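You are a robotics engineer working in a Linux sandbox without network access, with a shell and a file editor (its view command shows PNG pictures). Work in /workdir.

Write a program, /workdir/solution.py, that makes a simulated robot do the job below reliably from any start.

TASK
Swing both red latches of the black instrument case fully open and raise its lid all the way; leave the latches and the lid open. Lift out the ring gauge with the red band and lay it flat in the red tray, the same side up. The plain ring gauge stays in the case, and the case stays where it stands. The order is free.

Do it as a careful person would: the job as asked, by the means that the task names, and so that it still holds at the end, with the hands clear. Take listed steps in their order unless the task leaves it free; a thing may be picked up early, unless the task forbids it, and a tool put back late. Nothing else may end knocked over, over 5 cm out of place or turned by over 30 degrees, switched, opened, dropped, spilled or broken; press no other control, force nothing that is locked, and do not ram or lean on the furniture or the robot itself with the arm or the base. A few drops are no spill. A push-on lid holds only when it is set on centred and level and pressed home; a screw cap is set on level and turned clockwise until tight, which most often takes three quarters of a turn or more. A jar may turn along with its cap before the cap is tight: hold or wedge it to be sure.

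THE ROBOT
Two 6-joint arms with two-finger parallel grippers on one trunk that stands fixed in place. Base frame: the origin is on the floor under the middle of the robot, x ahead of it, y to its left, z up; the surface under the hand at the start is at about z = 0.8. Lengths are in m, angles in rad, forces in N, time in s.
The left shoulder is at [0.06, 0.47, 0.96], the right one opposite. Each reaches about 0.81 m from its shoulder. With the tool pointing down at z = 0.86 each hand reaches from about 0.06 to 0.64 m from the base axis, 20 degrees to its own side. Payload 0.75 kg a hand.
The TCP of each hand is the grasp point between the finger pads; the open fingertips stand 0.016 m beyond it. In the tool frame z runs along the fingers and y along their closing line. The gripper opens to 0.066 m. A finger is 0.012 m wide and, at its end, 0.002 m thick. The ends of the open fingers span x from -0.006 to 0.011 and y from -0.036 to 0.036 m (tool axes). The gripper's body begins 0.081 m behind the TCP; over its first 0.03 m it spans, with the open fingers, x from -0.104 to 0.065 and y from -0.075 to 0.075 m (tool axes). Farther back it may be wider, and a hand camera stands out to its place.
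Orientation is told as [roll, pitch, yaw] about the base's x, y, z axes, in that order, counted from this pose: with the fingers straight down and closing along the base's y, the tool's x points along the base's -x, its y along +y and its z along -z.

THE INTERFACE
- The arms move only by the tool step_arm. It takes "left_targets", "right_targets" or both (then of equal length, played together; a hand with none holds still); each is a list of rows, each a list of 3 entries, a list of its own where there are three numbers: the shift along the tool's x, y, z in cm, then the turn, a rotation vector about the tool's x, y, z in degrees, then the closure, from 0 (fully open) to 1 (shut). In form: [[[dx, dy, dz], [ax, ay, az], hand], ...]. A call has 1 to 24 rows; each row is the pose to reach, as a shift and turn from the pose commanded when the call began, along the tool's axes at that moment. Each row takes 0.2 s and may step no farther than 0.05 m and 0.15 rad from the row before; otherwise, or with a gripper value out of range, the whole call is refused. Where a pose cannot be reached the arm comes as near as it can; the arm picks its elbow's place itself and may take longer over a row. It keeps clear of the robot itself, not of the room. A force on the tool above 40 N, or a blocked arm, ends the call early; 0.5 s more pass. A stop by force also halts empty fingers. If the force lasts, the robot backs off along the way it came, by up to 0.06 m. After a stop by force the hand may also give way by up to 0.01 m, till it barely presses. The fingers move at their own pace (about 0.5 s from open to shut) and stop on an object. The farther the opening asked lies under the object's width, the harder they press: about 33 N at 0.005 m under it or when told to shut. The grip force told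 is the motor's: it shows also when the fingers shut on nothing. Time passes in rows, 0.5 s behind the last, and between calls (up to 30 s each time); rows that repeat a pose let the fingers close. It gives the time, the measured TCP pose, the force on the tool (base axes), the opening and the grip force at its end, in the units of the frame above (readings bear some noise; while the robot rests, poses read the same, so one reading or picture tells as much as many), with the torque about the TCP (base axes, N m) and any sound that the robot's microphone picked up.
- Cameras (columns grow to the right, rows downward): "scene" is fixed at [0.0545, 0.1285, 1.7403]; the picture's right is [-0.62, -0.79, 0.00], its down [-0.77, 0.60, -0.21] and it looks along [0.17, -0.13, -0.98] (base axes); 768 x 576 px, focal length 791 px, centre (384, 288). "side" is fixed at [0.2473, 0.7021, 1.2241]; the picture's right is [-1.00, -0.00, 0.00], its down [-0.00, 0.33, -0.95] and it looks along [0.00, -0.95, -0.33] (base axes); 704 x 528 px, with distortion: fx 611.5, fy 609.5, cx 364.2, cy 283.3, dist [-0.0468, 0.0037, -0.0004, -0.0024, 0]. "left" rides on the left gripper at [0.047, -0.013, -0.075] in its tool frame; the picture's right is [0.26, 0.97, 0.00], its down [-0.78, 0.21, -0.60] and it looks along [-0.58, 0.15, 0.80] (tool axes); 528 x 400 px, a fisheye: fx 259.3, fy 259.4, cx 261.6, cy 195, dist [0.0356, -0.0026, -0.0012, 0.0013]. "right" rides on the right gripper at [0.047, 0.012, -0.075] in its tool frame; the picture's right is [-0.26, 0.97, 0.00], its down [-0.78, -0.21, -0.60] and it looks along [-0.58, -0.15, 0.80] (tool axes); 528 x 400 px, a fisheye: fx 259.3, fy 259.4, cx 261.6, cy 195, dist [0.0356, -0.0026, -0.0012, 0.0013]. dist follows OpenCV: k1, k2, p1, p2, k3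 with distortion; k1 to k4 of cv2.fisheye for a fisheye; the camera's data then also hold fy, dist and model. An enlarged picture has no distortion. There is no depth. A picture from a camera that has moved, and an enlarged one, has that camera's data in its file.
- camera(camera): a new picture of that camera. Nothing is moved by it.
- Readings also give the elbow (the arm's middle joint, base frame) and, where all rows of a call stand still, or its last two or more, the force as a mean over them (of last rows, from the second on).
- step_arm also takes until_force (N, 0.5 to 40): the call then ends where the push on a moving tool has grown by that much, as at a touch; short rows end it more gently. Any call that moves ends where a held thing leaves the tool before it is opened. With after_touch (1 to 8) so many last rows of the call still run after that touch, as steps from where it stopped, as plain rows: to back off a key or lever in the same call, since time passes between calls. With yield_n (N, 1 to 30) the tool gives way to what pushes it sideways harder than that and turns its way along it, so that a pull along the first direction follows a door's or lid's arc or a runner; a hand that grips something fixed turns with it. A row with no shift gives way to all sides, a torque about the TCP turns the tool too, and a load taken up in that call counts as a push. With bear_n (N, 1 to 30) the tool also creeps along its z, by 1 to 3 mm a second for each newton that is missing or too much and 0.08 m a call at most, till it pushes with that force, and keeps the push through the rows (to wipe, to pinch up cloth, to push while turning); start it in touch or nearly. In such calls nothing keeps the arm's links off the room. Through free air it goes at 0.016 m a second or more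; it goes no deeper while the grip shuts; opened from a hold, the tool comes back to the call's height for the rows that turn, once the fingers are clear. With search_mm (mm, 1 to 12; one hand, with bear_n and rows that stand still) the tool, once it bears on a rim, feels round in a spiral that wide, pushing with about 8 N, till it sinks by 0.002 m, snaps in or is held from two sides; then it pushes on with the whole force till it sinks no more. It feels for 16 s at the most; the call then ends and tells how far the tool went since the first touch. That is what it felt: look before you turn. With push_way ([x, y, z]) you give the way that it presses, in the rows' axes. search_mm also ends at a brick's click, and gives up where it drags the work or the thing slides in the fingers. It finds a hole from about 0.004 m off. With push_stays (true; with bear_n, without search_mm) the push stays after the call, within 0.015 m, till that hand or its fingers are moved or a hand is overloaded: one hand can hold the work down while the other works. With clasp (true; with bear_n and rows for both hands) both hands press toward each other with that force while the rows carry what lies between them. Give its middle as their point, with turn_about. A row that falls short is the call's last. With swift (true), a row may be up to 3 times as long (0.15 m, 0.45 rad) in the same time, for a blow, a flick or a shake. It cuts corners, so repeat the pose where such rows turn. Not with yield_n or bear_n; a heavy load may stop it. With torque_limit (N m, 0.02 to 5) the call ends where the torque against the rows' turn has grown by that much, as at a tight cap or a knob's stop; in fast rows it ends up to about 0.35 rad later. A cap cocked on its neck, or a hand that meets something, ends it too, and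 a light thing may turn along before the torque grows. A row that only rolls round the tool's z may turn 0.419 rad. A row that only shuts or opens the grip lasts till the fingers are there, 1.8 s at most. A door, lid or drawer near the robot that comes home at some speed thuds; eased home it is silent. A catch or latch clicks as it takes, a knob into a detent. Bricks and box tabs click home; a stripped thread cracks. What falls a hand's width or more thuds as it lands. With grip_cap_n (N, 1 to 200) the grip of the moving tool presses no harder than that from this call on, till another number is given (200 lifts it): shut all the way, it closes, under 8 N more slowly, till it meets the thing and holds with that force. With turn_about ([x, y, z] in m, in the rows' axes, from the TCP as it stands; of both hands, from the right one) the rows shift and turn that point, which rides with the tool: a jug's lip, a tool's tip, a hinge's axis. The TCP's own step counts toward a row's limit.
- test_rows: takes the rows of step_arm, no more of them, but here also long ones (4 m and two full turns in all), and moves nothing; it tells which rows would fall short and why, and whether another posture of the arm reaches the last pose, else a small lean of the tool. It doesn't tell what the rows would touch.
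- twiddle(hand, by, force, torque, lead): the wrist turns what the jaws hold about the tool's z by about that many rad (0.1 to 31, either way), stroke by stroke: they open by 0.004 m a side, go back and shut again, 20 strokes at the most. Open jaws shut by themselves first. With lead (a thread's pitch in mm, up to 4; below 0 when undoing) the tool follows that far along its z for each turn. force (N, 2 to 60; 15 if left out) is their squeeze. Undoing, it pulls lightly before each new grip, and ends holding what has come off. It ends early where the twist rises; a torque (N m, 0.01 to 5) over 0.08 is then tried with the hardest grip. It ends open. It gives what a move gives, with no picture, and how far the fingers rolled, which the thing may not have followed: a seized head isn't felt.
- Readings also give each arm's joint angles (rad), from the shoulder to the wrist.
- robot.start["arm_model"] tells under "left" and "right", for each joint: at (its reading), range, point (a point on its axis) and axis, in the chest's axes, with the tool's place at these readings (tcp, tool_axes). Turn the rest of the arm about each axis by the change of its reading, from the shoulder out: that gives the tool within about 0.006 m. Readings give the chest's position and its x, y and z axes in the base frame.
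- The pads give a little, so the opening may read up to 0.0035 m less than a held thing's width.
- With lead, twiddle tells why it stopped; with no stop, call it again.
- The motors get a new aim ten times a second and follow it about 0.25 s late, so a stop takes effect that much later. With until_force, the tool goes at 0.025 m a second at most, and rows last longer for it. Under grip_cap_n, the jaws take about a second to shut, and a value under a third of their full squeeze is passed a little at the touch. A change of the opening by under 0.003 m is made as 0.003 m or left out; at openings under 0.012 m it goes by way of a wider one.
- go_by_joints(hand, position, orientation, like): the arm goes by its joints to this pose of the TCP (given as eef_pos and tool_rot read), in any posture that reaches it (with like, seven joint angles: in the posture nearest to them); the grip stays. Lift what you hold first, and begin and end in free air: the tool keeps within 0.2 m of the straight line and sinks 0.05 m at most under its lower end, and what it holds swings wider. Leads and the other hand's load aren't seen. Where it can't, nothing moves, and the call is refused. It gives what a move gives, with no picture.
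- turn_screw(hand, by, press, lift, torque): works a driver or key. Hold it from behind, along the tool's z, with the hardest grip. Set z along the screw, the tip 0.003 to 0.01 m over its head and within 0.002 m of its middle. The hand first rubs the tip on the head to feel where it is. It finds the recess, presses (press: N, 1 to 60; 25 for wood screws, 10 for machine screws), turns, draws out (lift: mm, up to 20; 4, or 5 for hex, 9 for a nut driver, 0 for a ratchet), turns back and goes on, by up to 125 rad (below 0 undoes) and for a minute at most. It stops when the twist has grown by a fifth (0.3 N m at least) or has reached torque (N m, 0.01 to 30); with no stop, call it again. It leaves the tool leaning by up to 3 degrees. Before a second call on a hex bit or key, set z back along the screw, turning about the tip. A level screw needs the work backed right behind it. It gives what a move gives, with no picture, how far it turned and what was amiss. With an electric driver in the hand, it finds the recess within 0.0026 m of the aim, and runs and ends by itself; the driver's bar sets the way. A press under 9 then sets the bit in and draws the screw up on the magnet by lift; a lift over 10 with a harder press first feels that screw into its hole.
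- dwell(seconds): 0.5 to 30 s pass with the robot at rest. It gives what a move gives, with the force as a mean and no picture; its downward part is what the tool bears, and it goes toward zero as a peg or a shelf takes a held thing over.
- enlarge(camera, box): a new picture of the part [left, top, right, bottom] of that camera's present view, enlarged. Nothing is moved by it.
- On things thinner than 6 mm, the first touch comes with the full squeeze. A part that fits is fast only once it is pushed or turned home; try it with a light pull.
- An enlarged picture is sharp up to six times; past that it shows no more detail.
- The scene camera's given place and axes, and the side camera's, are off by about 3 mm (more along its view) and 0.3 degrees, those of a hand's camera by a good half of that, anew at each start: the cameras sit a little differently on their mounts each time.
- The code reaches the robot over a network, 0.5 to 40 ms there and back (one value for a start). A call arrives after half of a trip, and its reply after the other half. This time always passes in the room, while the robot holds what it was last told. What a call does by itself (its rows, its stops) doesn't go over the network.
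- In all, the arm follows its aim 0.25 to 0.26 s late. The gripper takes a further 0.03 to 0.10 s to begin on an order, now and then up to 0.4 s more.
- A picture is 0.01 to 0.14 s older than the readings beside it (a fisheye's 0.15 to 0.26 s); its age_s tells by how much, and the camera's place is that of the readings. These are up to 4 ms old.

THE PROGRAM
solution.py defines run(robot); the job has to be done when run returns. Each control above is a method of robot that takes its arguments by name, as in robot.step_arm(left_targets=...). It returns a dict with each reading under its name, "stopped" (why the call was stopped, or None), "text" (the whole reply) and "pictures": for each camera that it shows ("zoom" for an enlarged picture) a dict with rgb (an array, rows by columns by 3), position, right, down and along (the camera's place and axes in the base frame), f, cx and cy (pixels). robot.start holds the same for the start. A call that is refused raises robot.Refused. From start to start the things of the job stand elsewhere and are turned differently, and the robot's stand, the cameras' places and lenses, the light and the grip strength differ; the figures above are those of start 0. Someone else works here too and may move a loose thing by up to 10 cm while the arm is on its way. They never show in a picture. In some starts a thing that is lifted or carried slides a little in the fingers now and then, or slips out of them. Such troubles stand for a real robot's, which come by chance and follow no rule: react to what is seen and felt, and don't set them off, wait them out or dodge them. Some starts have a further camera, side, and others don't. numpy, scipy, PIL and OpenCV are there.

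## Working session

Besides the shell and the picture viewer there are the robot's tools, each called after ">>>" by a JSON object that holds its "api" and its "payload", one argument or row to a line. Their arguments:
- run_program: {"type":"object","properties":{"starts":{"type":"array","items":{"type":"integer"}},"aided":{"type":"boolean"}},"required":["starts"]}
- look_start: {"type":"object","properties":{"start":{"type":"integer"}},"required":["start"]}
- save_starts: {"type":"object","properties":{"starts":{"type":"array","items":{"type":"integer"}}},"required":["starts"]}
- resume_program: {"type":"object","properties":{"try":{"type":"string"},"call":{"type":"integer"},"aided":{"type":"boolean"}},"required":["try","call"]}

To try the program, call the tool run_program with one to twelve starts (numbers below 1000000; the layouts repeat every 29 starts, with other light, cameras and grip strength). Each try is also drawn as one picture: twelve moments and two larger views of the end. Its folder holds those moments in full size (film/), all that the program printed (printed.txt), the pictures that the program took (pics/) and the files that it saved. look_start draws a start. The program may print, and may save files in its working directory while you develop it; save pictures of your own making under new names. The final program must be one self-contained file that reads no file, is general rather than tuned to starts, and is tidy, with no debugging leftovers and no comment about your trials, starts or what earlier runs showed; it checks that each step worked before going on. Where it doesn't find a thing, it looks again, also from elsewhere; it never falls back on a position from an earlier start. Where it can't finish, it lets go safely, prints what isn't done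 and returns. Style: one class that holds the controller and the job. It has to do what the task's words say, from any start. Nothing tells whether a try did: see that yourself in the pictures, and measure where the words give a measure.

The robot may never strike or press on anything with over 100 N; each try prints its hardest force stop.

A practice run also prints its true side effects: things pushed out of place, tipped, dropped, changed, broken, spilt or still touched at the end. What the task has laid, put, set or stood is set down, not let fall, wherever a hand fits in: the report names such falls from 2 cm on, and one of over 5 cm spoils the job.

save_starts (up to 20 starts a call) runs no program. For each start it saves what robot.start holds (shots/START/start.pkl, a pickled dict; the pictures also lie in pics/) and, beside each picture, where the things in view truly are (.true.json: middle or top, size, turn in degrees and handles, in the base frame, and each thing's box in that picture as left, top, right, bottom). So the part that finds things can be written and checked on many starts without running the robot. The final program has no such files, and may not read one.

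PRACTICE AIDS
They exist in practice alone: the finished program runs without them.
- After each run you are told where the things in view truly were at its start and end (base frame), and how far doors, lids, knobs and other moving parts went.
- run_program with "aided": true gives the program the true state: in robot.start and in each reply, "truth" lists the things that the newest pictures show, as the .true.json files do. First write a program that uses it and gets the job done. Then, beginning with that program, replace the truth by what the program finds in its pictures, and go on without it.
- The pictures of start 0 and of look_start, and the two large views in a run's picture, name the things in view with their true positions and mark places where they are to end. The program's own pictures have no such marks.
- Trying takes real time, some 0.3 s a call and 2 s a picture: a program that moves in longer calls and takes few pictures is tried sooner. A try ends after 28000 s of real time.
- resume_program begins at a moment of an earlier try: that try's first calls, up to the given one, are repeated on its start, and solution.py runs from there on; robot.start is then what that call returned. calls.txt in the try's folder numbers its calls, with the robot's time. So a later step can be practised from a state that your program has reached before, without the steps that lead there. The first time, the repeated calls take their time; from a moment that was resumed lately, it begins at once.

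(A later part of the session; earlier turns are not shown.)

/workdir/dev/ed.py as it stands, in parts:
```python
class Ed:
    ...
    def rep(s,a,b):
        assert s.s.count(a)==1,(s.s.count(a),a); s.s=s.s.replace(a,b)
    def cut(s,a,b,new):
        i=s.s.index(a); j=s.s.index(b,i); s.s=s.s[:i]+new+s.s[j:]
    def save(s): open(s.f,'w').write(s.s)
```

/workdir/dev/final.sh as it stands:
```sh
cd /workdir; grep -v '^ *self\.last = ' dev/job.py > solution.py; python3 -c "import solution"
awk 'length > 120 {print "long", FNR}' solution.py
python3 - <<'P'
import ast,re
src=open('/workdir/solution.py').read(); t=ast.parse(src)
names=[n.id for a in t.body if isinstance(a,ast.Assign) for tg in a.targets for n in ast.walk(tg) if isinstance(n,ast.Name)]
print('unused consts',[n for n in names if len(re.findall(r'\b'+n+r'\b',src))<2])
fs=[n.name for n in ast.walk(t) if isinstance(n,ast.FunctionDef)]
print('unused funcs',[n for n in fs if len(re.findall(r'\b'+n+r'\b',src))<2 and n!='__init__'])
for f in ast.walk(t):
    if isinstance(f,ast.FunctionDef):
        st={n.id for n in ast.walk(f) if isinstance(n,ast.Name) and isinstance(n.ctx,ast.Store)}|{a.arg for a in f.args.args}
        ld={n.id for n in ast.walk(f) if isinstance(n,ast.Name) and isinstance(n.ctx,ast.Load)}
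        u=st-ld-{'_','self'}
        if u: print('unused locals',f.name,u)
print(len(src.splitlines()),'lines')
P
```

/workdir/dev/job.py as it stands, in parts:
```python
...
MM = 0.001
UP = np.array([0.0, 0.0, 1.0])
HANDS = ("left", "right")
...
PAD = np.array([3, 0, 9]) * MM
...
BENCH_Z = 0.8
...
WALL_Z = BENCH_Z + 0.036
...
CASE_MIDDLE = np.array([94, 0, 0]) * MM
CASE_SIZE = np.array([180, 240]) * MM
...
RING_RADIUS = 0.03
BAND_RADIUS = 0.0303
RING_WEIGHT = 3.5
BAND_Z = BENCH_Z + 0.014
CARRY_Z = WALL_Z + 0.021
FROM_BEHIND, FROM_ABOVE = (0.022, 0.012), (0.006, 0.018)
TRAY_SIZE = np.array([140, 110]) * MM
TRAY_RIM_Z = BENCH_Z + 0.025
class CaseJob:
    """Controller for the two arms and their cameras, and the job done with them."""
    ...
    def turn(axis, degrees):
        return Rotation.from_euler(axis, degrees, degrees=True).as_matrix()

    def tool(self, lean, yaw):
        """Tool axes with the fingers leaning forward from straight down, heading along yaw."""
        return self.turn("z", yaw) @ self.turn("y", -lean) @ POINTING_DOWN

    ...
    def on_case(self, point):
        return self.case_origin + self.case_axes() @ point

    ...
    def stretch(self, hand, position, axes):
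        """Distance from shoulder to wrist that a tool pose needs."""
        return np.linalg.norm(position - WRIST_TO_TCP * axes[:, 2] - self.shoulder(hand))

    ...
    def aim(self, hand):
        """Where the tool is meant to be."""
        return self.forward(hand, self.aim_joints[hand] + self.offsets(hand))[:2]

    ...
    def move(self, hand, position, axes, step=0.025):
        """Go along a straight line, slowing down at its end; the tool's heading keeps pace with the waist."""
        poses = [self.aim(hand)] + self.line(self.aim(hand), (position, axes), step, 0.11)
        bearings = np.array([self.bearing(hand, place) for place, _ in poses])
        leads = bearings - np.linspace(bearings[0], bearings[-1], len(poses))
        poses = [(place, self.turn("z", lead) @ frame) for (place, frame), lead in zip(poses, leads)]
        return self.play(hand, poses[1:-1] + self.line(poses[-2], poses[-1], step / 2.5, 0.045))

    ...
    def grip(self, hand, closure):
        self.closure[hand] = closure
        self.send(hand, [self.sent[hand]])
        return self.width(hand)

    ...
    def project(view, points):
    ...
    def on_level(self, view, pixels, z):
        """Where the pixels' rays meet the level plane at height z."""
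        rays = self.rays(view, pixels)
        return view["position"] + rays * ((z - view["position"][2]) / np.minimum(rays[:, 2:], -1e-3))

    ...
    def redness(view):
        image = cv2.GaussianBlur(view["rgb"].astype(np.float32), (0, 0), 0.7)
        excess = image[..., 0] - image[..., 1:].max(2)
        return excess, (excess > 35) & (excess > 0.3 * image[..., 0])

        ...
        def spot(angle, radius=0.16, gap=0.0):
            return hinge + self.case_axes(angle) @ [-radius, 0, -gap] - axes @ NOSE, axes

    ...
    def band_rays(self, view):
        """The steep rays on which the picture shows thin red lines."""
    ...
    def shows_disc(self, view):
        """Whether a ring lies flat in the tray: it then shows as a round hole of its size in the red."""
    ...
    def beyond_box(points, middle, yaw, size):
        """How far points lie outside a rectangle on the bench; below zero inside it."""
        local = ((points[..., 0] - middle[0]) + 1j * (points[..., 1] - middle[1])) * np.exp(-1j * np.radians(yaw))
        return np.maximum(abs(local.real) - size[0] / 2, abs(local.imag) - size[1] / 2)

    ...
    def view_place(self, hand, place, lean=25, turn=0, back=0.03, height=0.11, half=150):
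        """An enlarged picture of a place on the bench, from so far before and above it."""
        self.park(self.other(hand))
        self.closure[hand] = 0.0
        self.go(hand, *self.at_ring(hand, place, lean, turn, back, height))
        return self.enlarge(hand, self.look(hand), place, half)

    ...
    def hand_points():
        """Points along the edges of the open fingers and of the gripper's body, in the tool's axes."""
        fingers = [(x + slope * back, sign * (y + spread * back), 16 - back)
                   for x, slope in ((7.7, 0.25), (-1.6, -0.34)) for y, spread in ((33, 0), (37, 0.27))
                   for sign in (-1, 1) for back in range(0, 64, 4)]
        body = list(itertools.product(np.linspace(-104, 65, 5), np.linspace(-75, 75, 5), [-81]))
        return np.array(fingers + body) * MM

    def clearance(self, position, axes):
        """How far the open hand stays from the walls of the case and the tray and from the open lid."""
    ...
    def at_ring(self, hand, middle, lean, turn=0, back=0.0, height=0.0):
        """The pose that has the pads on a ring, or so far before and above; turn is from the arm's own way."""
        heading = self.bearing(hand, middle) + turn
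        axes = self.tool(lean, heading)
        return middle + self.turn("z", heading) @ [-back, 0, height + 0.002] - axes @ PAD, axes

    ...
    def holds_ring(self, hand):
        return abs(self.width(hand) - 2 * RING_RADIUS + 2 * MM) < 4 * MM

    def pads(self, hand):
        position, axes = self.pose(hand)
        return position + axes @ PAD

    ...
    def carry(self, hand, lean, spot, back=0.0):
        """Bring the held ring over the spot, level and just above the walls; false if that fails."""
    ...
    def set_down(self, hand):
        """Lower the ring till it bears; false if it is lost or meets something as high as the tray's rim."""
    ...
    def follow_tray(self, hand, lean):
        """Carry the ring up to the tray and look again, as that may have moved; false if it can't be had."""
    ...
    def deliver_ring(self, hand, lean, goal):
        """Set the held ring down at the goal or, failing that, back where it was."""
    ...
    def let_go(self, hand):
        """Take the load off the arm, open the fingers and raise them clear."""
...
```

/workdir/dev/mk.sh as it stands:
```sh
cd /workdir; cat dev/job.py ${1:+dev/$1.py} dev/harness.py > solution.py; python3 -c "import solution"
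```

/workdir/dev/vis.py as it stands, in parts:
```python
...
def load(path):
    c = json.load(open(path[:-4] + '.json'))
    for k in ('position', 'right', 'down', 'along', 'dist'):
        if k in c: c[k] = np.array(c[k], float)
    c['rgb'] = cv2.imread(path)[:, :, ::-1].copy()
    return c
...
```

```bash
cd /workdir && cp dev/job.py dev/old/job_v7.py && cat dev/ed.py && cat > /tmp/p.py <<'E'
import sys; sys.path.insert(0,'dev')
from ed import Ed
e=Ed()
e.rep('''    def band_rays(self, view):
        """The steep rays on which the picture shows thin red lines."""
''','''    def thin_red(self, view):
        """Where the picture shows thin red lines."""
''')
e.rep('''        rays = self.rays(view, np.argwhere((np.minimum(thin, excess) > least) & (thin > 18))[:, ::-1])
        return rays[rays[:, 2] < -0.3]

    def fit_ring(self, view):
        """Middle and axis of the ring whose red band the picture shows, or None."""
        eye, rays = view["position"], self.band_rays(view)
        if len(rays) < 40:
''','''        return (np.minimum(thin, excess) > least) & (thin > 18)

    def fit_ring(self, view):
        """Middle and axis of the ring whose red band the picture shows, or None."""
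        lines = self.thin_red(view)
        return self.fit_flat_ring(view, lines) or self.fit_leaning_ring(view, lines)

    def fit_flat_ring(self, view, lines):
        """Let the lines vote for the middles of level circles, and try the best of these."""
        eye, rays = view["position"], self.rays(view, np.argwhere(lines)[:, ::-1])
        rays = rays[rays[:, 2] < -0.3]
        if len(rays) < 40:
''')
e.rep('''        if good.mean() < 0.75 or arc < 100 or abs(fit[2]) > 30:
            return None
        return guess + fit[:3] * MM, self.turn("xy", fit[3:])[:, 2]
''','''        if good.mean() < 0.75 or arc < 100 or abs(fit[2]) > 30 or np.hypot(*fit[3:]) > 16:
            return None
        return guess + fit[:3] * MM, self.turn("xy", fit[3:])[:, 2]

    @staticmethod
    def droop(axis):
        """How much farther below its middle a ring with this axis reaches than a level one."""
        return RING_RADIUS * np.hypot(*axis[:2]) + RING_HEIGHT / 2 * (abs(axis[2]) - 1)

    def visible_band(self, view, middle, tilt, heading):
        """Points along the part of a ring's band that faces the camera, and the ring's axis."""
        frame = self.turn("yz", [tilt, heading])
        eye = (view["position"] - middle) @ frame[:, :2] @ [1, 1j]
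        angles = np.angle(eye) + np.arccos(min(BAND_RADIUS / abs(eye), 0.9)) * np.linspace(-1, 1, 25)
        return middle + BAND_RADIUS * np.c_[np.cos(angles), np.sin(angles)] @ frame[:, :2].T, frame[:, 2]

    def fit_leaning_ring(self, view, lines):
        """Try each line of the band's length as the band of a ring that leans on something or stands on edge."""
        _, labels, stats, _ = cv2.connectedComponentsWithStats(cv2.dilate(lines.astype(np.uint8), np.ones((7, 7))))
        for label in np.argsort(-stats[1:, 4])[:6] + 1:
            pixels = np.argwhere(lines & (labels == label))[:, ::-1]
            flat = self.on_level(view, pixels, WALL_Z)[:, :2]
            chord = np.linalg.svd(flat - flat.mean(0), full_matrices=False)[2][0]
            if len(pixels) >= 60 and 0.04 < np.ptp(flat @ chord) < 0.09:
                ring = self.fit_leaning_band(view, pixels[::len(pixels) // 150 + 1] @ [1, 1j], flat.mean(0), chord)
                if ring is not None:
                    return ring
        return None

    def fit_leaning_band(self, view, pixels, place, chord):
        """The tilted ring, resting on its lower edge, whose band runs along the pixels with no red beside it."""
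        def middle(x):
            return np.r_[place, BAND_Z + self.droop(self.turn("y", x[3])[:, 2])] + (x[:3] - 2.5 * UP) * MM

        def misses(x):
            band = self.visible_band(view, middle(x), *x[3:])[0]
            line = self.project(view, band) @ [1, 1j]
            offsets, ways = pixels[:, None] - line[:-1], np.diff(line)
            across = abs(offsets - np.clip((offsets / ways).real, 0, 1) * ways).min(1)
            scale = (band.mean(0) - view["position"]) @ view["along"] / view["f"] / MM
            return scale * across, scale * abs(offsets - ways / 2).min(0)

        def residuals(x):
            across, bare = misses(x)
            return np.r_[across / 1.5, np.maximum(bare - 1, 0) / 2, x[2] / 3]

        heading = np.degrees(np.arctan2(chord[0], -chord[1]))
        fit = min((least_squares(residuals, [0, 0, 0, tilt, heading], loss="cauchy", max_nfev=30)
                   for tilt in (-70, -35, 35, 70)), key=lambda fit: fit.cost).x
        across, bare = misses(fit)
        band, axis = self.visible_band(view, middle(fit), *fit[3:])
        flanks = self.project(view, np.vstack([band + 6 * MM * axis, band - 6 * MM * axis]))
        red = map_coordinates(self.redness(view)[1], flanks.T[::-1], order=0).mean()
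        self.last = (np.mean(across < 2.2).round(2), np.mean(bare < 2.5).round(2), red.round(2), fit.round(1).tolist())
        if np.mean(across < 2.2) < 0.9 or np.mean(bare < 2.5) < 0.7 or red > 0.2 or abs(fit[2]) > 14:
            return None
        return middle(fit), axis * np.sign(axis[2])
''')
e.rep('RING_RADIUS = 0.03\n','RING_RADIUS = 0.03\nRING_HEIGHT = 0.018\n')
e.save()
E
python3 /tmp/p.py && cat > dev/t_lean.py <<'E'
import pickle,sys,glob,numpy as np,cv2,time
sys.path.insert(0,'dev')
from job import *
class R: pass
r=R(); r.start=pickle.load(open('shots/0/start.pkl','rb')); j=CaseJob(r)
mx=int(sys.argv[1])
for run in sys.argv[2:]:
    K=[k for k in pickle.load(open(run+'/kept.pkl','rb')) if k['name']=='fit_ring' and k['T'].get('red-banded ring gauge',{}).get('tilt',0)>10]
    none=0
    for k in K[:mx]:
        j.__dict__.update(k['state']); v=k['args'][0]; t=k['T']['red-banded ring gauge']; j.last=None
        t0=time.time(); lines=j.thin_red(v); f=j.fit_flat_ring(v,lines); j.last=None; res=j.fit_leaning_ring(v,lines)
        fm=lambda q: None if q is None else (((q[0]-t['centre'])*1000).round().astype(int).tolist(), int(np.degrees(np.arccos(q[1][2]))), int(np.degrees(np.arctan2(q[1][1],q[1][0]))))
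        if f is None and j.last is None: none+=1; continue
        print(run[9:],k['n'],'t',t['tilt'],'flat',fm(f),'lean',fm(res),*( [float(a) for a in j.last[:3]]+[j.last[3][2]] if j.last else []),f'{time.time()-t0:.1f}s')
    print(run,len(K),'no candidate',none)
E
python3 dev/t_lean.py 14 runs/027_start*
```

```text
class Ed:
    def __init__(s,f='/workdir/dev/job.py'): s.f=f; s.s=open(f).read()
    def rep(s,a,b):
        assert s.s.count(a)==1,(s.s.count(a),a); s.s=s.s.replace(a,b)
    def cut(s,a,b,new):
        i=s.s.index(a); j=s.s.index(b,i); s.s=s.s[:i]+new+s.s[j:]
    def save(s): open(s.f,'w').write(s.s)
runs/027_start42 0 no candidate 0
start44 136 t 55 flat None lean ([2, -1, -2], 54, 89) 1.0 1.0 0.0 1.2 0.6s
start44 142 t 55 flat None lean None 1.0 1.0 0.74 1.1 0.7s
start44 148 t 55 flat None lean ([2, -3, -1], 55, 89) 1.0 1.0 0.0 1.4 0.3s
start44 152 t 55 flat None lean ([2, -2, -1], 54, 89) 1.0 1.0 0.0 1.8 0.4s
start44 156 t 55 flat None lean None 1.0 1.0 0.0 97.8 0.4s
start44 160 t 55 flat None lean ([5, -2, 0], 54, 89) 1.0 1.0 0.0 2.3 0.4s
start44 166 t 55 flat None lean None 1.0 1.0 0.0 102.5 0.4s
start44 171 t 55 flat None lean ([5, -3, -2], 54, 89) 1.0 1.0 0.0 1.1 0.9s
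start44 175 t 55 flat None lean ([6, -2, -1], 55, 89) 1.0 1.0 0.0 1.7 0.6s
start44 178 t 55 flat None lean ([19, 2, -4], 55, 90) 1.0 0.71 0.0 -1.6 0.4s
start44 182 t 55 flat None lean ([1, -5, -1], 57, 88) 1.0 1.0 0.0 1.6 0.3s
start44 193 t 55 flat None lean ([0, -4, -1], 56, 89) 1.0 1.0 0.0 1.3 0.2s
start44 197 t 55 flat None lean ([1, -5, -1], 56, 88) 1.0 1.0 0.0 1.7 0.9s
runs/027_start44 153 no candidate 1
runs/027_start45 0 no candidate 0
runs/027_start46 0 no candidate 0
start48 134 t 54 flat None lean ([17, 0, 4], 54, -91) 1.0 1.0 0.02 0.5 0.3s
start48 139 t 54 flat None lean None 1.0 1.0 0.0 44.2 0.2s
start48 143 t 54 flat None lean None 1.0 1.0 0.0 52.3 1.5s
start48 147 t 54 flat None lean ([10, -8, 2], 48, -94) 1.0 1.0 0.06 -0.3 0.9s
start48 152 t 54 flat None lean ([18, 0, 3], 53, -91) 1.0 1.0 0.02 0.4 0.2s
start48 164 t 54 flat None lean ([17, 0, 4], 55, -92) 1.0 1.0 0.0 0.5 0.8s
start48 168 t 54 flat None lean None 1.0 0.46 0.0 -0.3 0.5s
start48 171 t 54 flat None lean None 1.0 1.0 0.04 114.7 0.3s
start48 175 t 54 flat None lean ([24, 2, 5], 56, -93) 1.0 1.0 0.0 1.4 0.3s
start48 179 t 54 flat None lean None 1.0 1.0 0.0 38.9 1.4s
start48 183 t 54 flat None lean ([12, -6, 2], 49, -95) 1.0 1.0 0.16 0.2 1.3s
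start48 191 t 56 flat None lean ([10, -5, 4], 48, -88) 1.0 1.0 0.02 2.3 0.7s
start48 195 t 56 flat None lean None 1.0 1.0 0.0 97.2 0.5s
runs/027_start48 62 no candidate 1
runs/027_start51 0 no candidate 0
runs/027_start52 0 no candidate 0
start55 125 t 90 flat None lean ([1, -2, 5], 87, -92) 1.0 1.0 0.0 2.2 0.7s
start55 137 t 90 flat None lean ([3, 0, 3], 89, 88) 1.0 1.0 0.0 0.9 0.4s
start55 141 t 90 flat None lean None 1.0 1.0 0.92 0.0 0.5s
start55 145 t 90 flat None lean None 1.0 1.0 0.0 119.8 0.9s
start55 149 t 90 flat None lean None 1.0 0.88 0.0 -30.7 0.3s
start55 155 t 90 flat None lean None 1.0 1.0 0.58 0.8 1.5s
start55 165 t 90 flat None lean ([3, 0, 1], 89, 89) 1.0 1.0 0.0 -1.9 1.5s
start55 169 t 90 flat None lean None 1.0 1.0 0.0 117.1 2.1s
start55 174 t 90 flat None lean None 1.0 1.0 0.86 8.5 1.4s
start55 185 t 90 flat None lean ([3, -1, 4], 88, -91) 1.0 1.0 0.0 1.1 0.3s
start55 188 t 90 flat None lean None 1.0 1.0 0.9 0.4 0.7s
runs/027_start55 94 no candidate 3
```

```bash
cd /workdir && cat > dev/t_lean2.py <<'E'
import pickle,sys,glob,numpy as np,cv2,time
sys.path.insert(0,'dev')
from job import *
class R: pass
r=R(); r.start=pickle.load(open('shots/0/start.pkl','rb')); j=CaseJob(r)
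n=a=b=0; tl=[]; tf=[]
for run in sys.argv[1:]:
    K=[k for k in pickle.load(open(run+'/kept.pkl','rb')) if k['name']=='fit_ring' and 'red-banded ring gauge' in k['T']][:45]
    for k in K:
        j.__dict__.update(k['state']); v=k['args'][0]; t=k['T']['red-banded ring gauge']; j.last=None
        lines=j.thin_red(v); f=j.fit_flat_ring(v,lines); res=j.fit_leaning_ring(v,lines); n+=1; a+=f is not None; b+=res is not None
        fm=lambda q: None if q is None else (((q[0]-t['centre'])*1000).round().astype(int).tolist(), int(np.degrees(np.arccos(q[1][2]))))
        far=lambda q: q is not None and (np.linalg.norm(q[0]-t['centre'])>0.028 or abs(fm(q)[1]-t.get('tilt',0))>12)
        if t.get('tilt',0)<5:
            if res: tl.append(fm(res)[1])
            if f: tf.append(fm(f)[1])
        if far(f) or far(res) or (f is None and k['result'] is not None and t.get('tilt',0)<10): print(run[5:],k['n'],'t',t.get('tilt'),'flat',fm(f),'lean',fm(res),*( [float(a) for a in j.last[:3]]+[j.last[3][2]] if res else []))
print(n,a,b,np.bincount(tf),np.bincount(tl))
E
(OMP_NUM_THREADS=1 python3 dev/t_lean2.py runs/02[34]_* > /tmp/a.txt &  OMP_NUM_THREADS=1 python3 dev/t_lean2.py runs/02[567]_* > /tmp/b.txt; wait); cat /tmp/a.txt /tmp/b.txt; grep -h -m3 'fit_ring' runs/027_start48/dev.txt | cut -c1-200; grep 'sight_latch' runs/027_start48/dev.txt | cut -c1-170 | awk 'NR%3==0'
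```

```text
023_start12 121 t 0 flat ([6, -3, -1], 0) lean ([-83, -96, 20], 69) 1.0 1.0 0.0 0.0
023_start13 119 t 0 flat ([1, 3, -1], 0) lean ([-66, -72, 12], 31) 1.0 1.0 0.0 0.0
023_start14 135 t 0 flat ([5, -2, -1], 0) lean ([-128, 115, 25], 80) 1.0 1.0 0.0 -0.0
023_start2 118 t 0 flat ([7, 0, 0], 0) lean ([-97, -112, 6], 18) 1.0 1.0 0.0 0.0
023_start20 107 t 0 flat ([-2, -3, -1], 1) lean ([-174, -15, 19], 88) 1.0 1.0 0.0 0.0
023_start20 111 t 0 flat ([-1, -2, -1], 0) lean ([-92, -76, 20], 75) 1.0 1.0 0.0 0.0
023_start5 114 t 0 flat ([1, -6, 0], 1) lean ([-159, -39, 20], 71) 1.0 1.0 0.0 -0.0
023_start5 156 t 0 flat ([1, -5, 0], 0) lean ([-86, -82, 20], 75) 1.0 1.0 0.0 -0.0
023_start5 304 t 0 flat ([0, -5, -1], 0) lean ([-87, -81, 20], 75) 1.0 1.0 0.0 0.0
023_start5 342 t 0 flat ([0, -5, -1], 0) lean ([-90, -84, 18], 55) 1.0 1.0 0.0 0.0
023_start5 378 t 0 flat ([1, -6, 0], 0) lean ([-88, -81, 20], 75) 1.0 1.0 0.0 0.0
023_start5 451 t 0 flat ([1, -6, 0], 0) lean ([-95, -68, 13], 33) 1.0 1.0 0.0 -0.0
023_start7 113 t 0 flat ([9, 0, -1], 0) lean ([-174, -18, 20], 77) 1.0 1.0 0.0 0.0
024_start10 134 t 0 flat ([-4, 2, 0], 0) lean ([-63, -82, 10], 26) 1.0 1.0 0.0 -0.0
024_start15 114 t 0 flat ([2, -1, -1], 0) lean ([-156, 150, 17], 85) 1.0 1.0 0.0 -1.7
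024_start16 104 t 0 flat ([-6, 2, 0], 0) lean ([-148, -54, 19], 62) 1.0 1.0 0.0 -0.0
024_start16 143 t 0 flat ([-6, 2, -1], 0) lean ([-171, -70, 14], 78) 1.0 1.0 0.0 -6.1
024_start28 110 t 0 flat ([-1, 4, -1], 0) lean ([-175, -20, 19], 61) 1.0 1.0 0.0 0.0
024_start5 116 t 0 flat ([2, -6, -1], 0) lean ([-160, -35, 20], 78) 1.0 1.0 0.0 -0.0
82 82 24 [63 18  0  0  1] [1 1 2 1 0 0 0 0 0 0 0 0 0 0 0 0 0 0 1 0 0 0 0 0 0 0 1 0 0 0 0 1 0 1 0 0 0
 0 0 0 0 0 0 0 0 0 0 0 0 0 0 0 0 0 0 1 0 0 0 0 0 1 1 0 0 0 0 0 0 1 0 1 0 0
 0 4 0 1 2 0 1 0 0 0 0 1 0 0 1]
025_start21 118 t 0 flat ([-4, 1, 0], 0) lean ([-136, 102, 3], 10) 1.0 1.0 0.0 0.0
025_start29 152 t 0 flat ([10, 4, 0], 1) lean ([-54, -72, 12], 32) 1.0 1.0 0.0 -0.0
025_start29 184 t 0 flat ([10, 3, 1], 1) lean ([-56, -98, 18], 54) 1.0 1.0 0.0 0.0
025_start29 234 t 0 flat ([13, 2, 2], 2) lean ([-159, -39, 3], 1) 1.0 1.0 0.0 -0.0
025_start29 250 t 0 flat ([11, 3, 1], 1) lean ([-63, -108, 24], 58) 1.0 1.0 0.0 0.0
025_start33 144 t 0 flat ([4, -4, 2], 1) lean ([-78, -81, 14], 25) 1.0 1.0 0.0 -0.0
025_start40 113 t 0 flat ([19, -6, 4], 2) lean ([-142, -36, 2], 9) 1.0 1.0 0.0 -0.0
025_start49 97 t 0 flat ([-3, 1, 0], 1) lean ([-174, -16, 19], 84) 1.0 1.0 0.0 -0.0
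025_start53 114 t 0 flat ([2, -8, 0], 0) lean ([-100, -126, 12], 31) 1.0 1.0 0.0 -0.0
025_start54 105 t 0 flat ([4, 2, 0], 0) lean ([-187, 14, 20], 75) 1.0 1.0 0.0 -0.0
026_start31 122 t 0 flat ([9, 0, 1], 1) lean ([-44, -84, 11], 30) 1.0 1.0 0.0 0.0
026_start32 109 t 0 flat ([0, 0, 1], 2) lean ([-150, -47, 19], 59) 1.0 1.0 0.0 -0.3
026_start35 119 t 0 flat ([7, -5, -1], 1) lean ([-61, -93, 11], 29) 1.0 1.0 0.0 -0.0
026_start36 108 t 0 flat ([7, 4, -1], 0) lean ([-161, -30, 19], 57) 1.0 1.0 0.0 -0.0
026_start41 120 t 0 flat ([4, -4, 4], 5) lean ([-53, -81, 12], 32) 1.0 1.0 0.0 -0.0
026_start41 212 t 0 flat ([4, -1, -1], 1) lean ([-157, -66, 20], 76) 1.0 1.0 0.0 -0.0
027_start42 112 t 0 flat ([-1, 3, -2], 0) lean ([-53, -83, 12], 30) 1.0 1.0 0.0 -0.0
027_start48 308 t 47 flat None lean ([58, -122, 17], 60) 1.0 1.0 0.0 11.0
244 112 86 [50 48 10  0  2  1  0  1] [1 6 2 1 0 1 0 0 0 1 1 0 0 0 0 0 0 0 0 0 0 0 0 0 0 1 0 0 0 1 2 1 2 0 0 0 0
 0 0 0 0 0 0 0 0 0 0 0 0 0 0 0 0 0 1 0 0 1 1 1 0 0 0 0 0 0 0 0 0 0 0 0 0 0
 0 1 1 0 0 0 0 0 0 0 1]
111 fit_ring -> ([495.8,-23.7,811.7],[0.4,-3.5,1000.0]) (1.000,150,(0.000,-2.600,-2.300,0.200,0.000)) | L80(8,4,0) R80(4,4,0) lid100.0 ring[0.489,-0.029,0.814]t0
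117 fit_ring -> ([502.7,-27.6,815.5],[-5.7,20.8,999.8]) (1.000,150,(-1.000,0.000,1.500,-1.200,-0.300)) | L80(8,4,0) R80(4,4,0) lid100.0 ring[0.489,-0.029,0.814]t0
134 fit_ring -> ([493.0,-112.4,822.6],[223.7,-642.8,732.7]) (0.790,130,(-7.600,-0.800,8.600,40.000,17.000)) | L80(8,4,0) R80(4,4,0) lid100.0 ring[0.476,-0.114,0.829]t54
20 sight_latch right right -> True ([395.3,-64.2,818.7],[-0.6,-0.5,-0.5,0.5,-2.0,-1.7],27.760) | L0(2,3,0) R29(1,3,0) lid-0.0 ring[0.486,-0.027,0.814]t0
40 sight_latch left left -> True ([395.6,125.6,819.0],[0.8,-0.2,0.2,-2.5,0.8,-2.1],0.000) | L0(5,8,0) R80(1,8,0) lid-0.0 ring[0.486,-0.024,0.814]t0
65 sight_latch left left -> True ([399.7,120.7,818.9],[0.4,0.1,-0.0,-3.2,0.1,-2.1],80.924) | L80(7,3,0) R80(4,3,0) lid-0.0 ring[0.489,-0.029,0.814]t0
88 sight_latch left left -> True ([401.7,120.4,819.0],[0.4,0.2,-0.2,-3.2,0.1,-2.3],80.298) | L80(8,3,0) R80(4,3,0) lid86.6 ring[0.489,-0.029,0.814]t0
```

```bash
cd /workdir && cat > /tmp/p.py <<'E'
import sys; sys.path.insert(0,'dev')
from ed import Ed
e=Ed()
e.rep('''        def middle(x):
            return np.r_[place, BAND_Z + self.droop(self.turn("y", x[3])[:, 2])] + (x[:3] - 2.5 * UP) * MM

        def misses(x):
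            band = self.visible_band(view, middle(x), *x[3:])[0]
            line = self.project(view, band) @ [1, 1j]
''','''        scale = (np.r_[place, WALL_Z] - view["position"]) @ view["along"] / view["f"] / MM

        def middle(x):
            return np.r_[place, BAND_Z + self.droop(self.turn("y", x[3])[:, 2])] + x[:3] * MM

        def misses(x):
            line = self.project(view, self.visible_band(view, middle(x), *x[3:])[0]) @ [1, 1j]
''')
e.rep('''            scale = (band.mean(0) - view["position"]) @ view["along"] / view["f"] / MM
''','')
e.rep('np.maximum(bare - 1, 0) / 2, x[2] / 3]','np.maximum(bare - 1, 0) / 2, x[2] / 6 * np.ones(4)]')
e.save()
E
python3 /tmp/p.py; (OMP_NUM_THREADS=1 python3 dev/t_lean2.py runs/02[34]_* > /tmp/a.txt &  OMP_NUM_THREADS=1 python3 dev/t_lean2.py runs/02[567]_* > /tmp/b.txt; wait); cat /tmp/a.txt /tmp/b.txt; python3 dev/t_lean.py 14 runs/027_start48
```

```text
024_start16 125 t 0 flat ([-5, 1, 0], 1) lean ([-12, -69, 30], 88) 1.0 1.0 0.0 8.8
82 82 68 [63 18  0  0  1] [24 16 15  7  1  0  0  1  0  1  0  1  1  0  0  0  0  0  0  0  0  0  0  0
  0  0  0  0  0  0  0  0  0  0  0  0  0  0  0  0  0  0  0  0  0  0  0  0
  0  0  0  0  0  0  0  0  0  0  0  0  0  0  0  0  0  0  0  0  0  0  0  0
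  0  0  0  0  0  0  0  0  0  0  0  0  0  0  0  0  1]
026_start41 186 t 0 flat ([5, -1, 0], 0) lean ([3, -2, 8], 15) 1.0 1.0 0.2 0.4
244 112 156 [50 48 10  0  2  1  0  1] [26 21 16  6  3  1  1  2  2  2  4  1  1  0  0  1]
start48 134 t 54 flat None lean ([17, -1, 5], 53, -93) 1.0 1.0 0.0 -0.4 0.3s
start48 139 t 54 flat None lean None 0.44 1.0 0.74 -1.8 0.1s
start48 143 t 54 flat None lean None 0.39 0.42 0.22 -3.1 1.4s
start48 147 t 54 flat None lean ([10, -9, 3], 48, -94) 1.0 1.0 0.04 -1.7 0.9s
start48 152 t 54 flat None lean ([17, -1, 5], 51, -92) 1.0 1.0 0.0 -0.3 0.2s
start48 164 t 54 flat None lean ([16, 0, 5], 55, -93) 1.0 1.0 0.0 -0.5 0.8s
start48 168 t 54 flat None lean None 1.0 0.5 0.0 -3.0 0.5s
start48 171 t 54 flat None lean None 0.27 0.88 0.92 -0.6 0.3s
start48 175 t 54 flat None lean ([23, 1, 6], 56, -93) 1.0 1.0 0.0 0.1 0.3s
start48 179 t 54 flat None lean None 0.46 1.0 0.92 -0.0 1.3s
start48 183 t 54 flat None lean ([12, -7, 4], 49, -94) 1.0 1.0 0.1 -0.7 1.3s
start48 191 t 56 flat None lean ([10, -6, 5], 47, -87) 1.0 1.0 0.04 0.9 0.7s
start48 195 t 56 flat None lean None 0.41 0.96 0.64 -0.8 0.4s
runs/027_start48 62 no candidate 1
```

```bash
cd /workdir && cat > /tmp/s.py <<'E'
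import pickle,sys,numpy as np,cv2
sys.path.insert(0,'dev')
from job import *
class R: pass
r=R(); r.start=pickle.load(open('shots/0/start.pkl','rb')); j=CaseJob(r)
ims=[]
for a in sys.argv[1:]:
    run,n=a.split(':')
    k=[k for k in pickle.load(open(f'runs/{run}/kept.pkl','rb')) if k['name']=='fit_ring' and k['n']==int(n)][0]
    j.__dict__.update(k['state']); v=k['args'][0]; lines=j.thin_red(v); res=j.fit_leaning_ring(v,lines)
    im=v['rgb'].copy(); im2=im.copy(); im2[lines]=(0,255,0)
    if res:
        t=np.degrees(np.arccos(res[1][2])); h=np.degrees(np.arctan2(res[1][1],res[1][0]))
        for p in j.project(v,j.visible_band(v,res[0],t,h)[0]): cv2.circle(im2,tuple(p.astype(int).tolist()),3,(255,255,0),1)
    ims.append(cv2.resize(im2,(450,450),interpolation=cv2.INTER_AREA))
cv2.imwrite('/tmp/v.png',np.hstack(ims)[...,::-1])
E
python3 /tmp/s.py 024_start16:125 027_start48:308 027_start55:141
```

```text
(no output)
```

View /tmp/v.png

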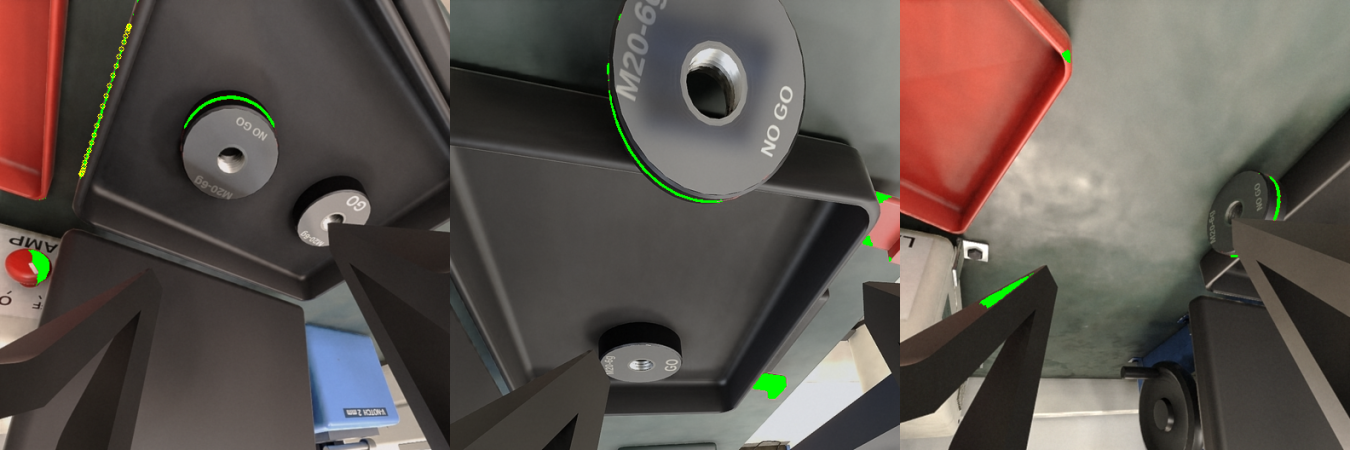

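```bash
cd /workdir && cat > /tmp/s2.py <<'E'
import pickle,sys,numpy as np,cv2,glob
sys.path.insert(0,'dev')
from job import *
class R: pass
r=R(); r.start=pickle.load(open('shots/0/start.pkl','rb')); j=CaseJob(r)
f=j.fit_leaning_band; st={}
def g(view,pixels,place,chord):
    res=f(view,pixels,place,chord)
    if res: 
        ex,m=j.redness(view); p=pixels.imag.astype(int),pixels.real.astype(int); st['v']=(m[p].mean(),np.percentile(ex[p],75))
    return res
j.fit_leaning_band=g; V=[]
for run in ['runs/024_start16','runs/027_start44','runs/027_start48','runs/027_start55']+glob.glob('runs/02[56]_*'):
    for k in [k for k in pickle.load(open(run+'/kept.pkl','rb')) if k['name']=='fit_ring'][:14 if '027' in run else 4]:
        j.__dict__.update(k['state']); v=k['args'][0]
        if j.fit_leaning_ring(v,j.thin_red(v)): V.append((round(float(st['v'][0]),2),int(st['v'][1]),run[5:],k['n']))
print(len(V)); print(*sorted(V)[:8],sep='\n')
E
python3 /tmp/s2.py
```

```text
82
(0.0, 26, '024_start16', 125)
(0.32, 39, '027_start48', 183)
(0.65, 60, '027_start55', 155)
(0.78, 64, '027_start48', 147)
(0.82, 79, '025_start34', 121)
(0.84, 71, '025_start33', 140)
(0.84, 83, '026_start31', 122)
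(0.86, 78, '025_start21', 135)
```

```bash
cd /workdir && cat > /tmp/p.py <<'E'
import sys; sys.path.insert(0,'dev')
from ed import Ed
e=Ed()
e.cut('    def fit_leaning_ring(','    def shows_disc(','''    def fit_leaning_ring(self, view, lines):
        """Try each line of the band's length and colour as the band of a ring that leans or stands on edge."""
        red = self.redness(view)[1]
        _, labels, stats, _ = cv2.connectedComponentsWithStats(cv2.dilate(lines.astype(np.uint8), np.ones((7, 7))))
        for label in np.argsort(-stats[1:, 4])[:6] + 1:
            line = lines & (labels == label)
            pixels = np.argwhere(line)[:, ::-1]
            flat = self.on_level(view, pixels, WALL_Z)[:, :2]
            chord = np.linalg.svd(flat - flat.mean(0), full_matrices=False)[2][0]
            if len(pixels) >= 60 and 0.04 < np.ptp(flat @ chord) < 0.09 and red[line].mean() > 0.5:
                ring = self.fit_leaning_band(view, red, pixels[::len(pixels) // 150 + 1], flat.mean(0), chord)
                if ring is not None:
                    return ring
        return None

    def fit_leaning_band(self, view, red, pixels, place, chord):
        """The tilted ring, resting on its lower edge, whose band runs along the pixels with no red beside it."""
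        scale = (np.r_[place, WALL_Z] - view["position"]) @ view["along"] / view["f"] / MM

        def middle(x):
            return np.r_[place, BAND_Z + self.droop(self.turn("y", x[3])[:, 2])] + x[:3] * MM

        def misses(x):
            line = self.project(view, self.visible_band(view, middle(x), *x[3:])[0]) @ [1, 1j]
            offsets, ways = (pixels @ [1, 1j])[:, None] - line[:-1], np.diff(line)
            across = abs(offsets - np.clip((offsets / ways).real, 0, 1) * ways).min(1)
            return scale * across, scale * abs(offsets - ways / 2).min(0)

        def residuals(x):
            across, bare = misses(x)
            return np.r_[across / 1.5, np.maximum(bare - 1, 0) / 2, np.full(4, x[2] / 6)]

        heading = np.degrees(np.arctan2(chord[0], -chord[1]))
        fit = min((least_squares(residuals, [0, 0, 0, tilt, heading], loss="cauchy", max_nfev=30)
                   for tilt in (-70, -35, 35, 70)), key=lambda fit: fit.cost).x
        across, bare = misses(fit)
        band, axis = self.visible_band(view, middle(fit), *fit[3:])
        flanks = self.project(view, np.vstack([band + 6 * MM * axis, band - 6 * MM * axis]))
        beside = map_coordinates(red, flanks.T[::-1], order=0).mean()
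        self.last = (np.mean(across < 2.2).round(2), np.mean(bare < 2.5).round(2), beside, fit.round(1).tolist())
        if np.mean(across < 2.2) < 0.9 or np.mean(bare < 2.5) < 0.7 or beside > 0.2 or abs(fit[2]) > 14:
            return None
        return middle(fit), axis

    def upper_side(self, middle, axis):
        """The way that the ring's upper face looks; a ring on edge has tipped away from the case's wall."""
        if abs(axis[2]) > 0.98:
            return UP
        if abs(axis[2]) > 0.2:
            return axis * np.sign(axis[2])
        return max(axis, -axis, key=lambda way: abs(self.beyond_case(middle + 5 * MM * way)))

''')
e.rep('''    def tray_patch(''','''    def beyond_case(self, points):
        return self.beyond_box(points, self.on_case(CASE_MIDDLE), self.case_yaw, CASE_SIZE)

    def beyond_tray(self, points):
        return self.beyond_box(points, self.tray, self.tray[2], TRAY_SIZE)

    def tray_patch(''')
e.rep('''        gaps = [np.maximum(abs(self.beyond_box(points, middle, yaw, size) + 0.002) - 0.002, points[:, 2] - top)
                for middle, yaw, size, top in ((self.on_case(CASE_MIDDLE), self.case_yaw, CASE_SIZE, WALL_Z),
                                               (self.tray, self.tray[2], TRAY_SIZE, TRAY_RIM_Z))]
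''','''        gaps = [np.maximum(abs(beyond + 0.002) - 0.002, points[:, 2] - top)
                for beyond, top in ((self.beyond_case(points), WALL_Z), (self.beyond_tray(points), TRAY_RIM_Z))]
''')
e.rep('''            from_case = self.beyond_box(spot, self.on_case(CASE_MIDDLE), self.case_yaw, CASE_SIZE)
            from_tray = self.beyond_box(spot, self.tray, self.tray[2], TRAY_SIZE)
            cost = 100 * stretch + np.ptp(colours, axis=1).max() / 10 + 20 * (from_case < 0)
            if cost < least and min(abs(from_case), from_tray) > 0.05:
''','''            cost = 100 * stretch + np.ptp(colours, axis=1).max() / 10 + 20 * (self.beyond_case(spot) < 0)
            if cost < least and min(abs(self.beyond_case(spot)), self.beyond_tray(spot)) > 0.05:
''')
e.rep('''            if ring is not None:
                return ring
        raise RuntimeError("the ring gauge with''','''            if ring is not None:
                return ring[0], self.upper_side(*ring)
        raise RuntimeError("the ring gauge with''')
e.cut('    def choose_grasp(','    def holds_ring(','''    @staticmethod
    def levelling(held_axis):
        """The lean at which a ring with this axis in the tool's axes is carried, and the tilt that is left."""
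        level = np.degrees(np.arctan2(-held_axis[0], -held_axis[2]))
        return np.clip(level, 10, 40), abs(level - np.clip(level, 10, 40))

    def choose_grasp(self, middle, axis, spare, failed):
        """Hand, lean, turn and approach that keep clear of the walls and suit the ring's tilt, and the goal.

        The ring goes straight to the tray if one arm reaches both; else the other takes over at the spare spot.
        """
        def cost(hand, lean, turn, approach, goal):
            poses = [self.at_ring(hand, middle, lean, turn, *standoff) for standoff in ((0, 0), approach)]
            held_axis = axis @ poses[0][1]
            carrying, tilt = self.levelling(held_axis)
            tight = max(5 - min(self.clearance(*pose) for pose in poses) / MM, 0) ** 2 / 4
            askew = max(abs(held_axis[1]) - 0.08, 0)
            strain = max(self.strain(hand, middle, lean, turn), self.strain(hand, goal, carrying))
            tried = sum(30 / (15 + abs(turn - old_turn)) for old_hand, old_turn in failed if old_hand == hand)
            return (tight + 60 * askew + strain + tried + abs(turn) / 30 + abs(lean - 30) / 15 + (tilt / 20) ** 2
                    + (approach == FROM_ABOVE) + 4.5 * (goal is spare))

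        leans = (15, 25, 30, 35, 40) if axis is UP else range(10, 51, 10)
        goals = [self.tray] + [spare] * bool(spare is not None and np.linalg.norm(spare - middle[:2]) > 0.06)
        ways = itertools.product(HANDS, leans, range(-90, 91, 15), (FROM_BEHIND, FROM_ABOVE), goals)
        best = min(ways, key=lambda way: cost(*way))
        if np.isinf(cost(*best)):
            raise RuntimeError("the ring gauge or the tray is out of reach")
        return best

''')
e.rep('''        for standoff in ((0.022, 0.04), (0.0, 0.065), (0.0, 0.1)):
            ring = self.fit_ring(self.view_place(hand, middle, lean, turn, *standoff, 110))
''','''        for slant, back, height in ((lean, 0.022, 0.04), (lean, 0, 0.065), (lean, 0, 0.1), (10, 0, 0.1)):
            ring = self.fit_ring(self.view_place(hand, middle, slant, turn, back, height, 110))
''')
e.rep('''    def carry(self, hand, lean, spot, back=0.0):
        """Bring the held ring over the spot, level and just above the walls; false if that fails."""
        goal = self.at_ring(hand, np.r_[spot[:2], CARRY_Z], lean, 0, back)
        for _ in range(4):
            rise = goal[0][2] - self.aim(hand)[0][2]
''','''    def carry(self, hand, spot, back=0.0):
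        """Bring the held ring over the spot, as level as can be and just above the walls; false if that fails."""
        position, axes = self.at_ring(hand, np.r_[spot[:2], CARRY_Z], self.levelling(self.held_axis)[0], 0, back)
        position[2] += max(self.droop(frame @ self.held_axis) for frame in (axes, self.aim(hand)[1]))
        for _ in range(4):
            rise = position[2] - self.aim(hand)[0][2]
''')
e.rep('and self.move(hand, *goal, 0.014) and','and self.move(hand, position, axes, 0.014) and')
e.rep('''        for _ in range(3):
            position, axes = self.aim(hand)
            drop = (position + axes @ PAD)[2] - BENCH_Z - 0.01
''','''        droop = self.droop(self.aim(hand)[1] @ self.held_axis)
        for _ in range(3):
            position, axes = self.aim(hand)
            drop = (position + axes @ PAD)[2] - droop - BENCH_Z - 0.01
''')
e.rep('self.pads(hand)[2] < TRAY_RIM_Z + 0.004','self.pads(hand)[2] - droop < TRAY_RIM_Z + 0.004')
e.rep('def follow_tray(self, hand, lean):','def follow_tray(self, hand):')
e.rep('''        for _ in range(4):
            if np.isinf(self.strain(hand, self.tray, lean)) or not self.carry(hand, lean, self.tray, 0.035):
''','''        lean = self.levelling(self.held_axis)[0]
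        for _ in range(4):
            if np.isinf(self.strain(hand, self.tray, lean)) or not self.carry(hand, self.tray, 0.035):
''')
e.cut('    def deliver_ring(','    def let_go(','''    def deliver_ring(self, hand, axis, goal):
        """Set the ring, just gripped with its axis as given, down at the goal or else back where it was."""
        start = self.pads(hand)
        self.load[hand], self.held_axis = RING_WEIGHT, axis @ self.aim(hand)[1]
        clear_of_lid = np.minimum((start[:2] + goal[:2]) / 2, [start[0], np.inf])
        done = self.carry(hand, clear_of_lid)
        if goal is self.tray:
            done, goal = done and self.follow_tray(hand), self.tray
        if not (done and self.carry(hand, goal) and self.set_down(hand)):
            if self.carry(hand, clear_of_lid):
                self.carry(hand, start)
            self.set_down(hand)

''')
e.rep('self.deliver_ring(hand, lean, goal)','self.deliver_ring(hand, axis, goal)')
e.rep('''        self.hand_shape = self.hand_points()
''','''        self.hand_shape = self.hand_points()
        self.held_axis = -UP
''')
e.save()
E
python3 /tmp/p.py; cat > dev/e_drop.py <<'E'


_deliver = CaseJob.deliver_ring
def _drop(self, hand, axis, goal):
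    if getattr(self, 'dropped', False): return _deliver(self, hand, axis, goal)
    self.dropped = True
    start = self.pads(hand); self.load[hand] = RING_WEIGHT; self.held_axis = axis @ self.aim(hand)[1]
    rng = np.random.default_rng(int(self.now['time'] * 10))
    mid = np.minimum((start[:2] + goal[:2]) / 2, [start[0], np.inf])
    path = np.r_[np.linspace(start[:2], mid, 60), np.linspace(mid, goal[:2], 60)]
    d = self.beyond_tray(path) if goal is self.tray and rng.random() < 0.35 else self.beyond_case(path)
    off = rng.uniform(-0.018, 0.018); spot = path[np.argmin(abs(d - off))]
    self.carry(hand, spot); self.grip(hand, 0.0); self.robot.say('DROP', round(off * 1000), spot)
CaseJob.deliver_ring = _drop
E
python3 - <<'E'
import pickle,sys,numpy as np
sys.path.insert(0,'/workdir/dev')
from job import *
class R: pass
r=R(); r.start=pickle.load(open('shots/0/start.pkl','rb')); j=CaseJob(r)
print([j.levelling(UP@j.tool(l,20)) for l in (15,30,40)])
for s,n in ((44,136),(48,134),(55,125),(55,137),(55,165)):
    k=[k for k in pickle.load(open(f'runs/027_start{s}/kept.pkl','rb')) if k['name']=='fit_ring' and k['n']==n][0]
    j.__dict__.update(k['state']); m,a=j.fit_ring(k['args'][0]); a=j.upper_side(m,a)
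    b=j.choose_grasp(m,a,None,[]); p=j.at_ring(b[0],m,b[1],b[2])
    print(s,m.round(3),a.round(2),b[:4],np.round(j.levelling(a@p[1])),round(j.clearance(*p)*1000),round(j.stretch(b[0],*p),3))
E
```

```text
[(np.float64(14.999999999999998), np.float64(0.0)), (np.float64(29.999999999999996), np.float64(0.0)), (np.float64(40.0), np.float64(0.0))]
44 [ 0.394 -0.088  0.834] [0.   0.82 0.58] ('right', 10, 45, (0.022, 0.012)) [40. 25.] 2 0.492
48 [ 0.493 -0.115  0.834] [-0.05 -0.8   0.59] ('right', 50, 45, (0.022, 0.012)) [10. 14.] 11 0.462
55 [ 0.448 -0.07   0.835] [-0.05 -1.    0.04] ('right', 50, 45, (0.022, 0.012)) [10. 48.] 20 0.459
55 [ 0.449 -0.069  0.834] [-0.03 -1.   -0.  ] ('right', 50, 45, (0.022, 0.012)) [10. 50.] 20 0.461
55 [ 0.45  -0.068  0.831] [-0.01 -1.    0.  ] ('right', 50, 45, (0.022, 0.012)) [10. 50.] 18 0.461
```

```bash
cd /workdir && sh dev/mk.sh e_drop && cat > dev/drop.sh <<'E'
for d in "$@"; do echo "== $d"; awk '/DROP/{f=1} f' $d/dev.txt | grep -v '   \.\|fit_tray\|joints\|shows_disc -> False\|follow_tray' | sed 's/L80([^)]*) R80([^)]*) lid[0-9.]*//; s/stopped in row//; s/(the readings.*//' | cut -c1-175 | head -${N:-14}; done
E
```

```text
(no output)
```

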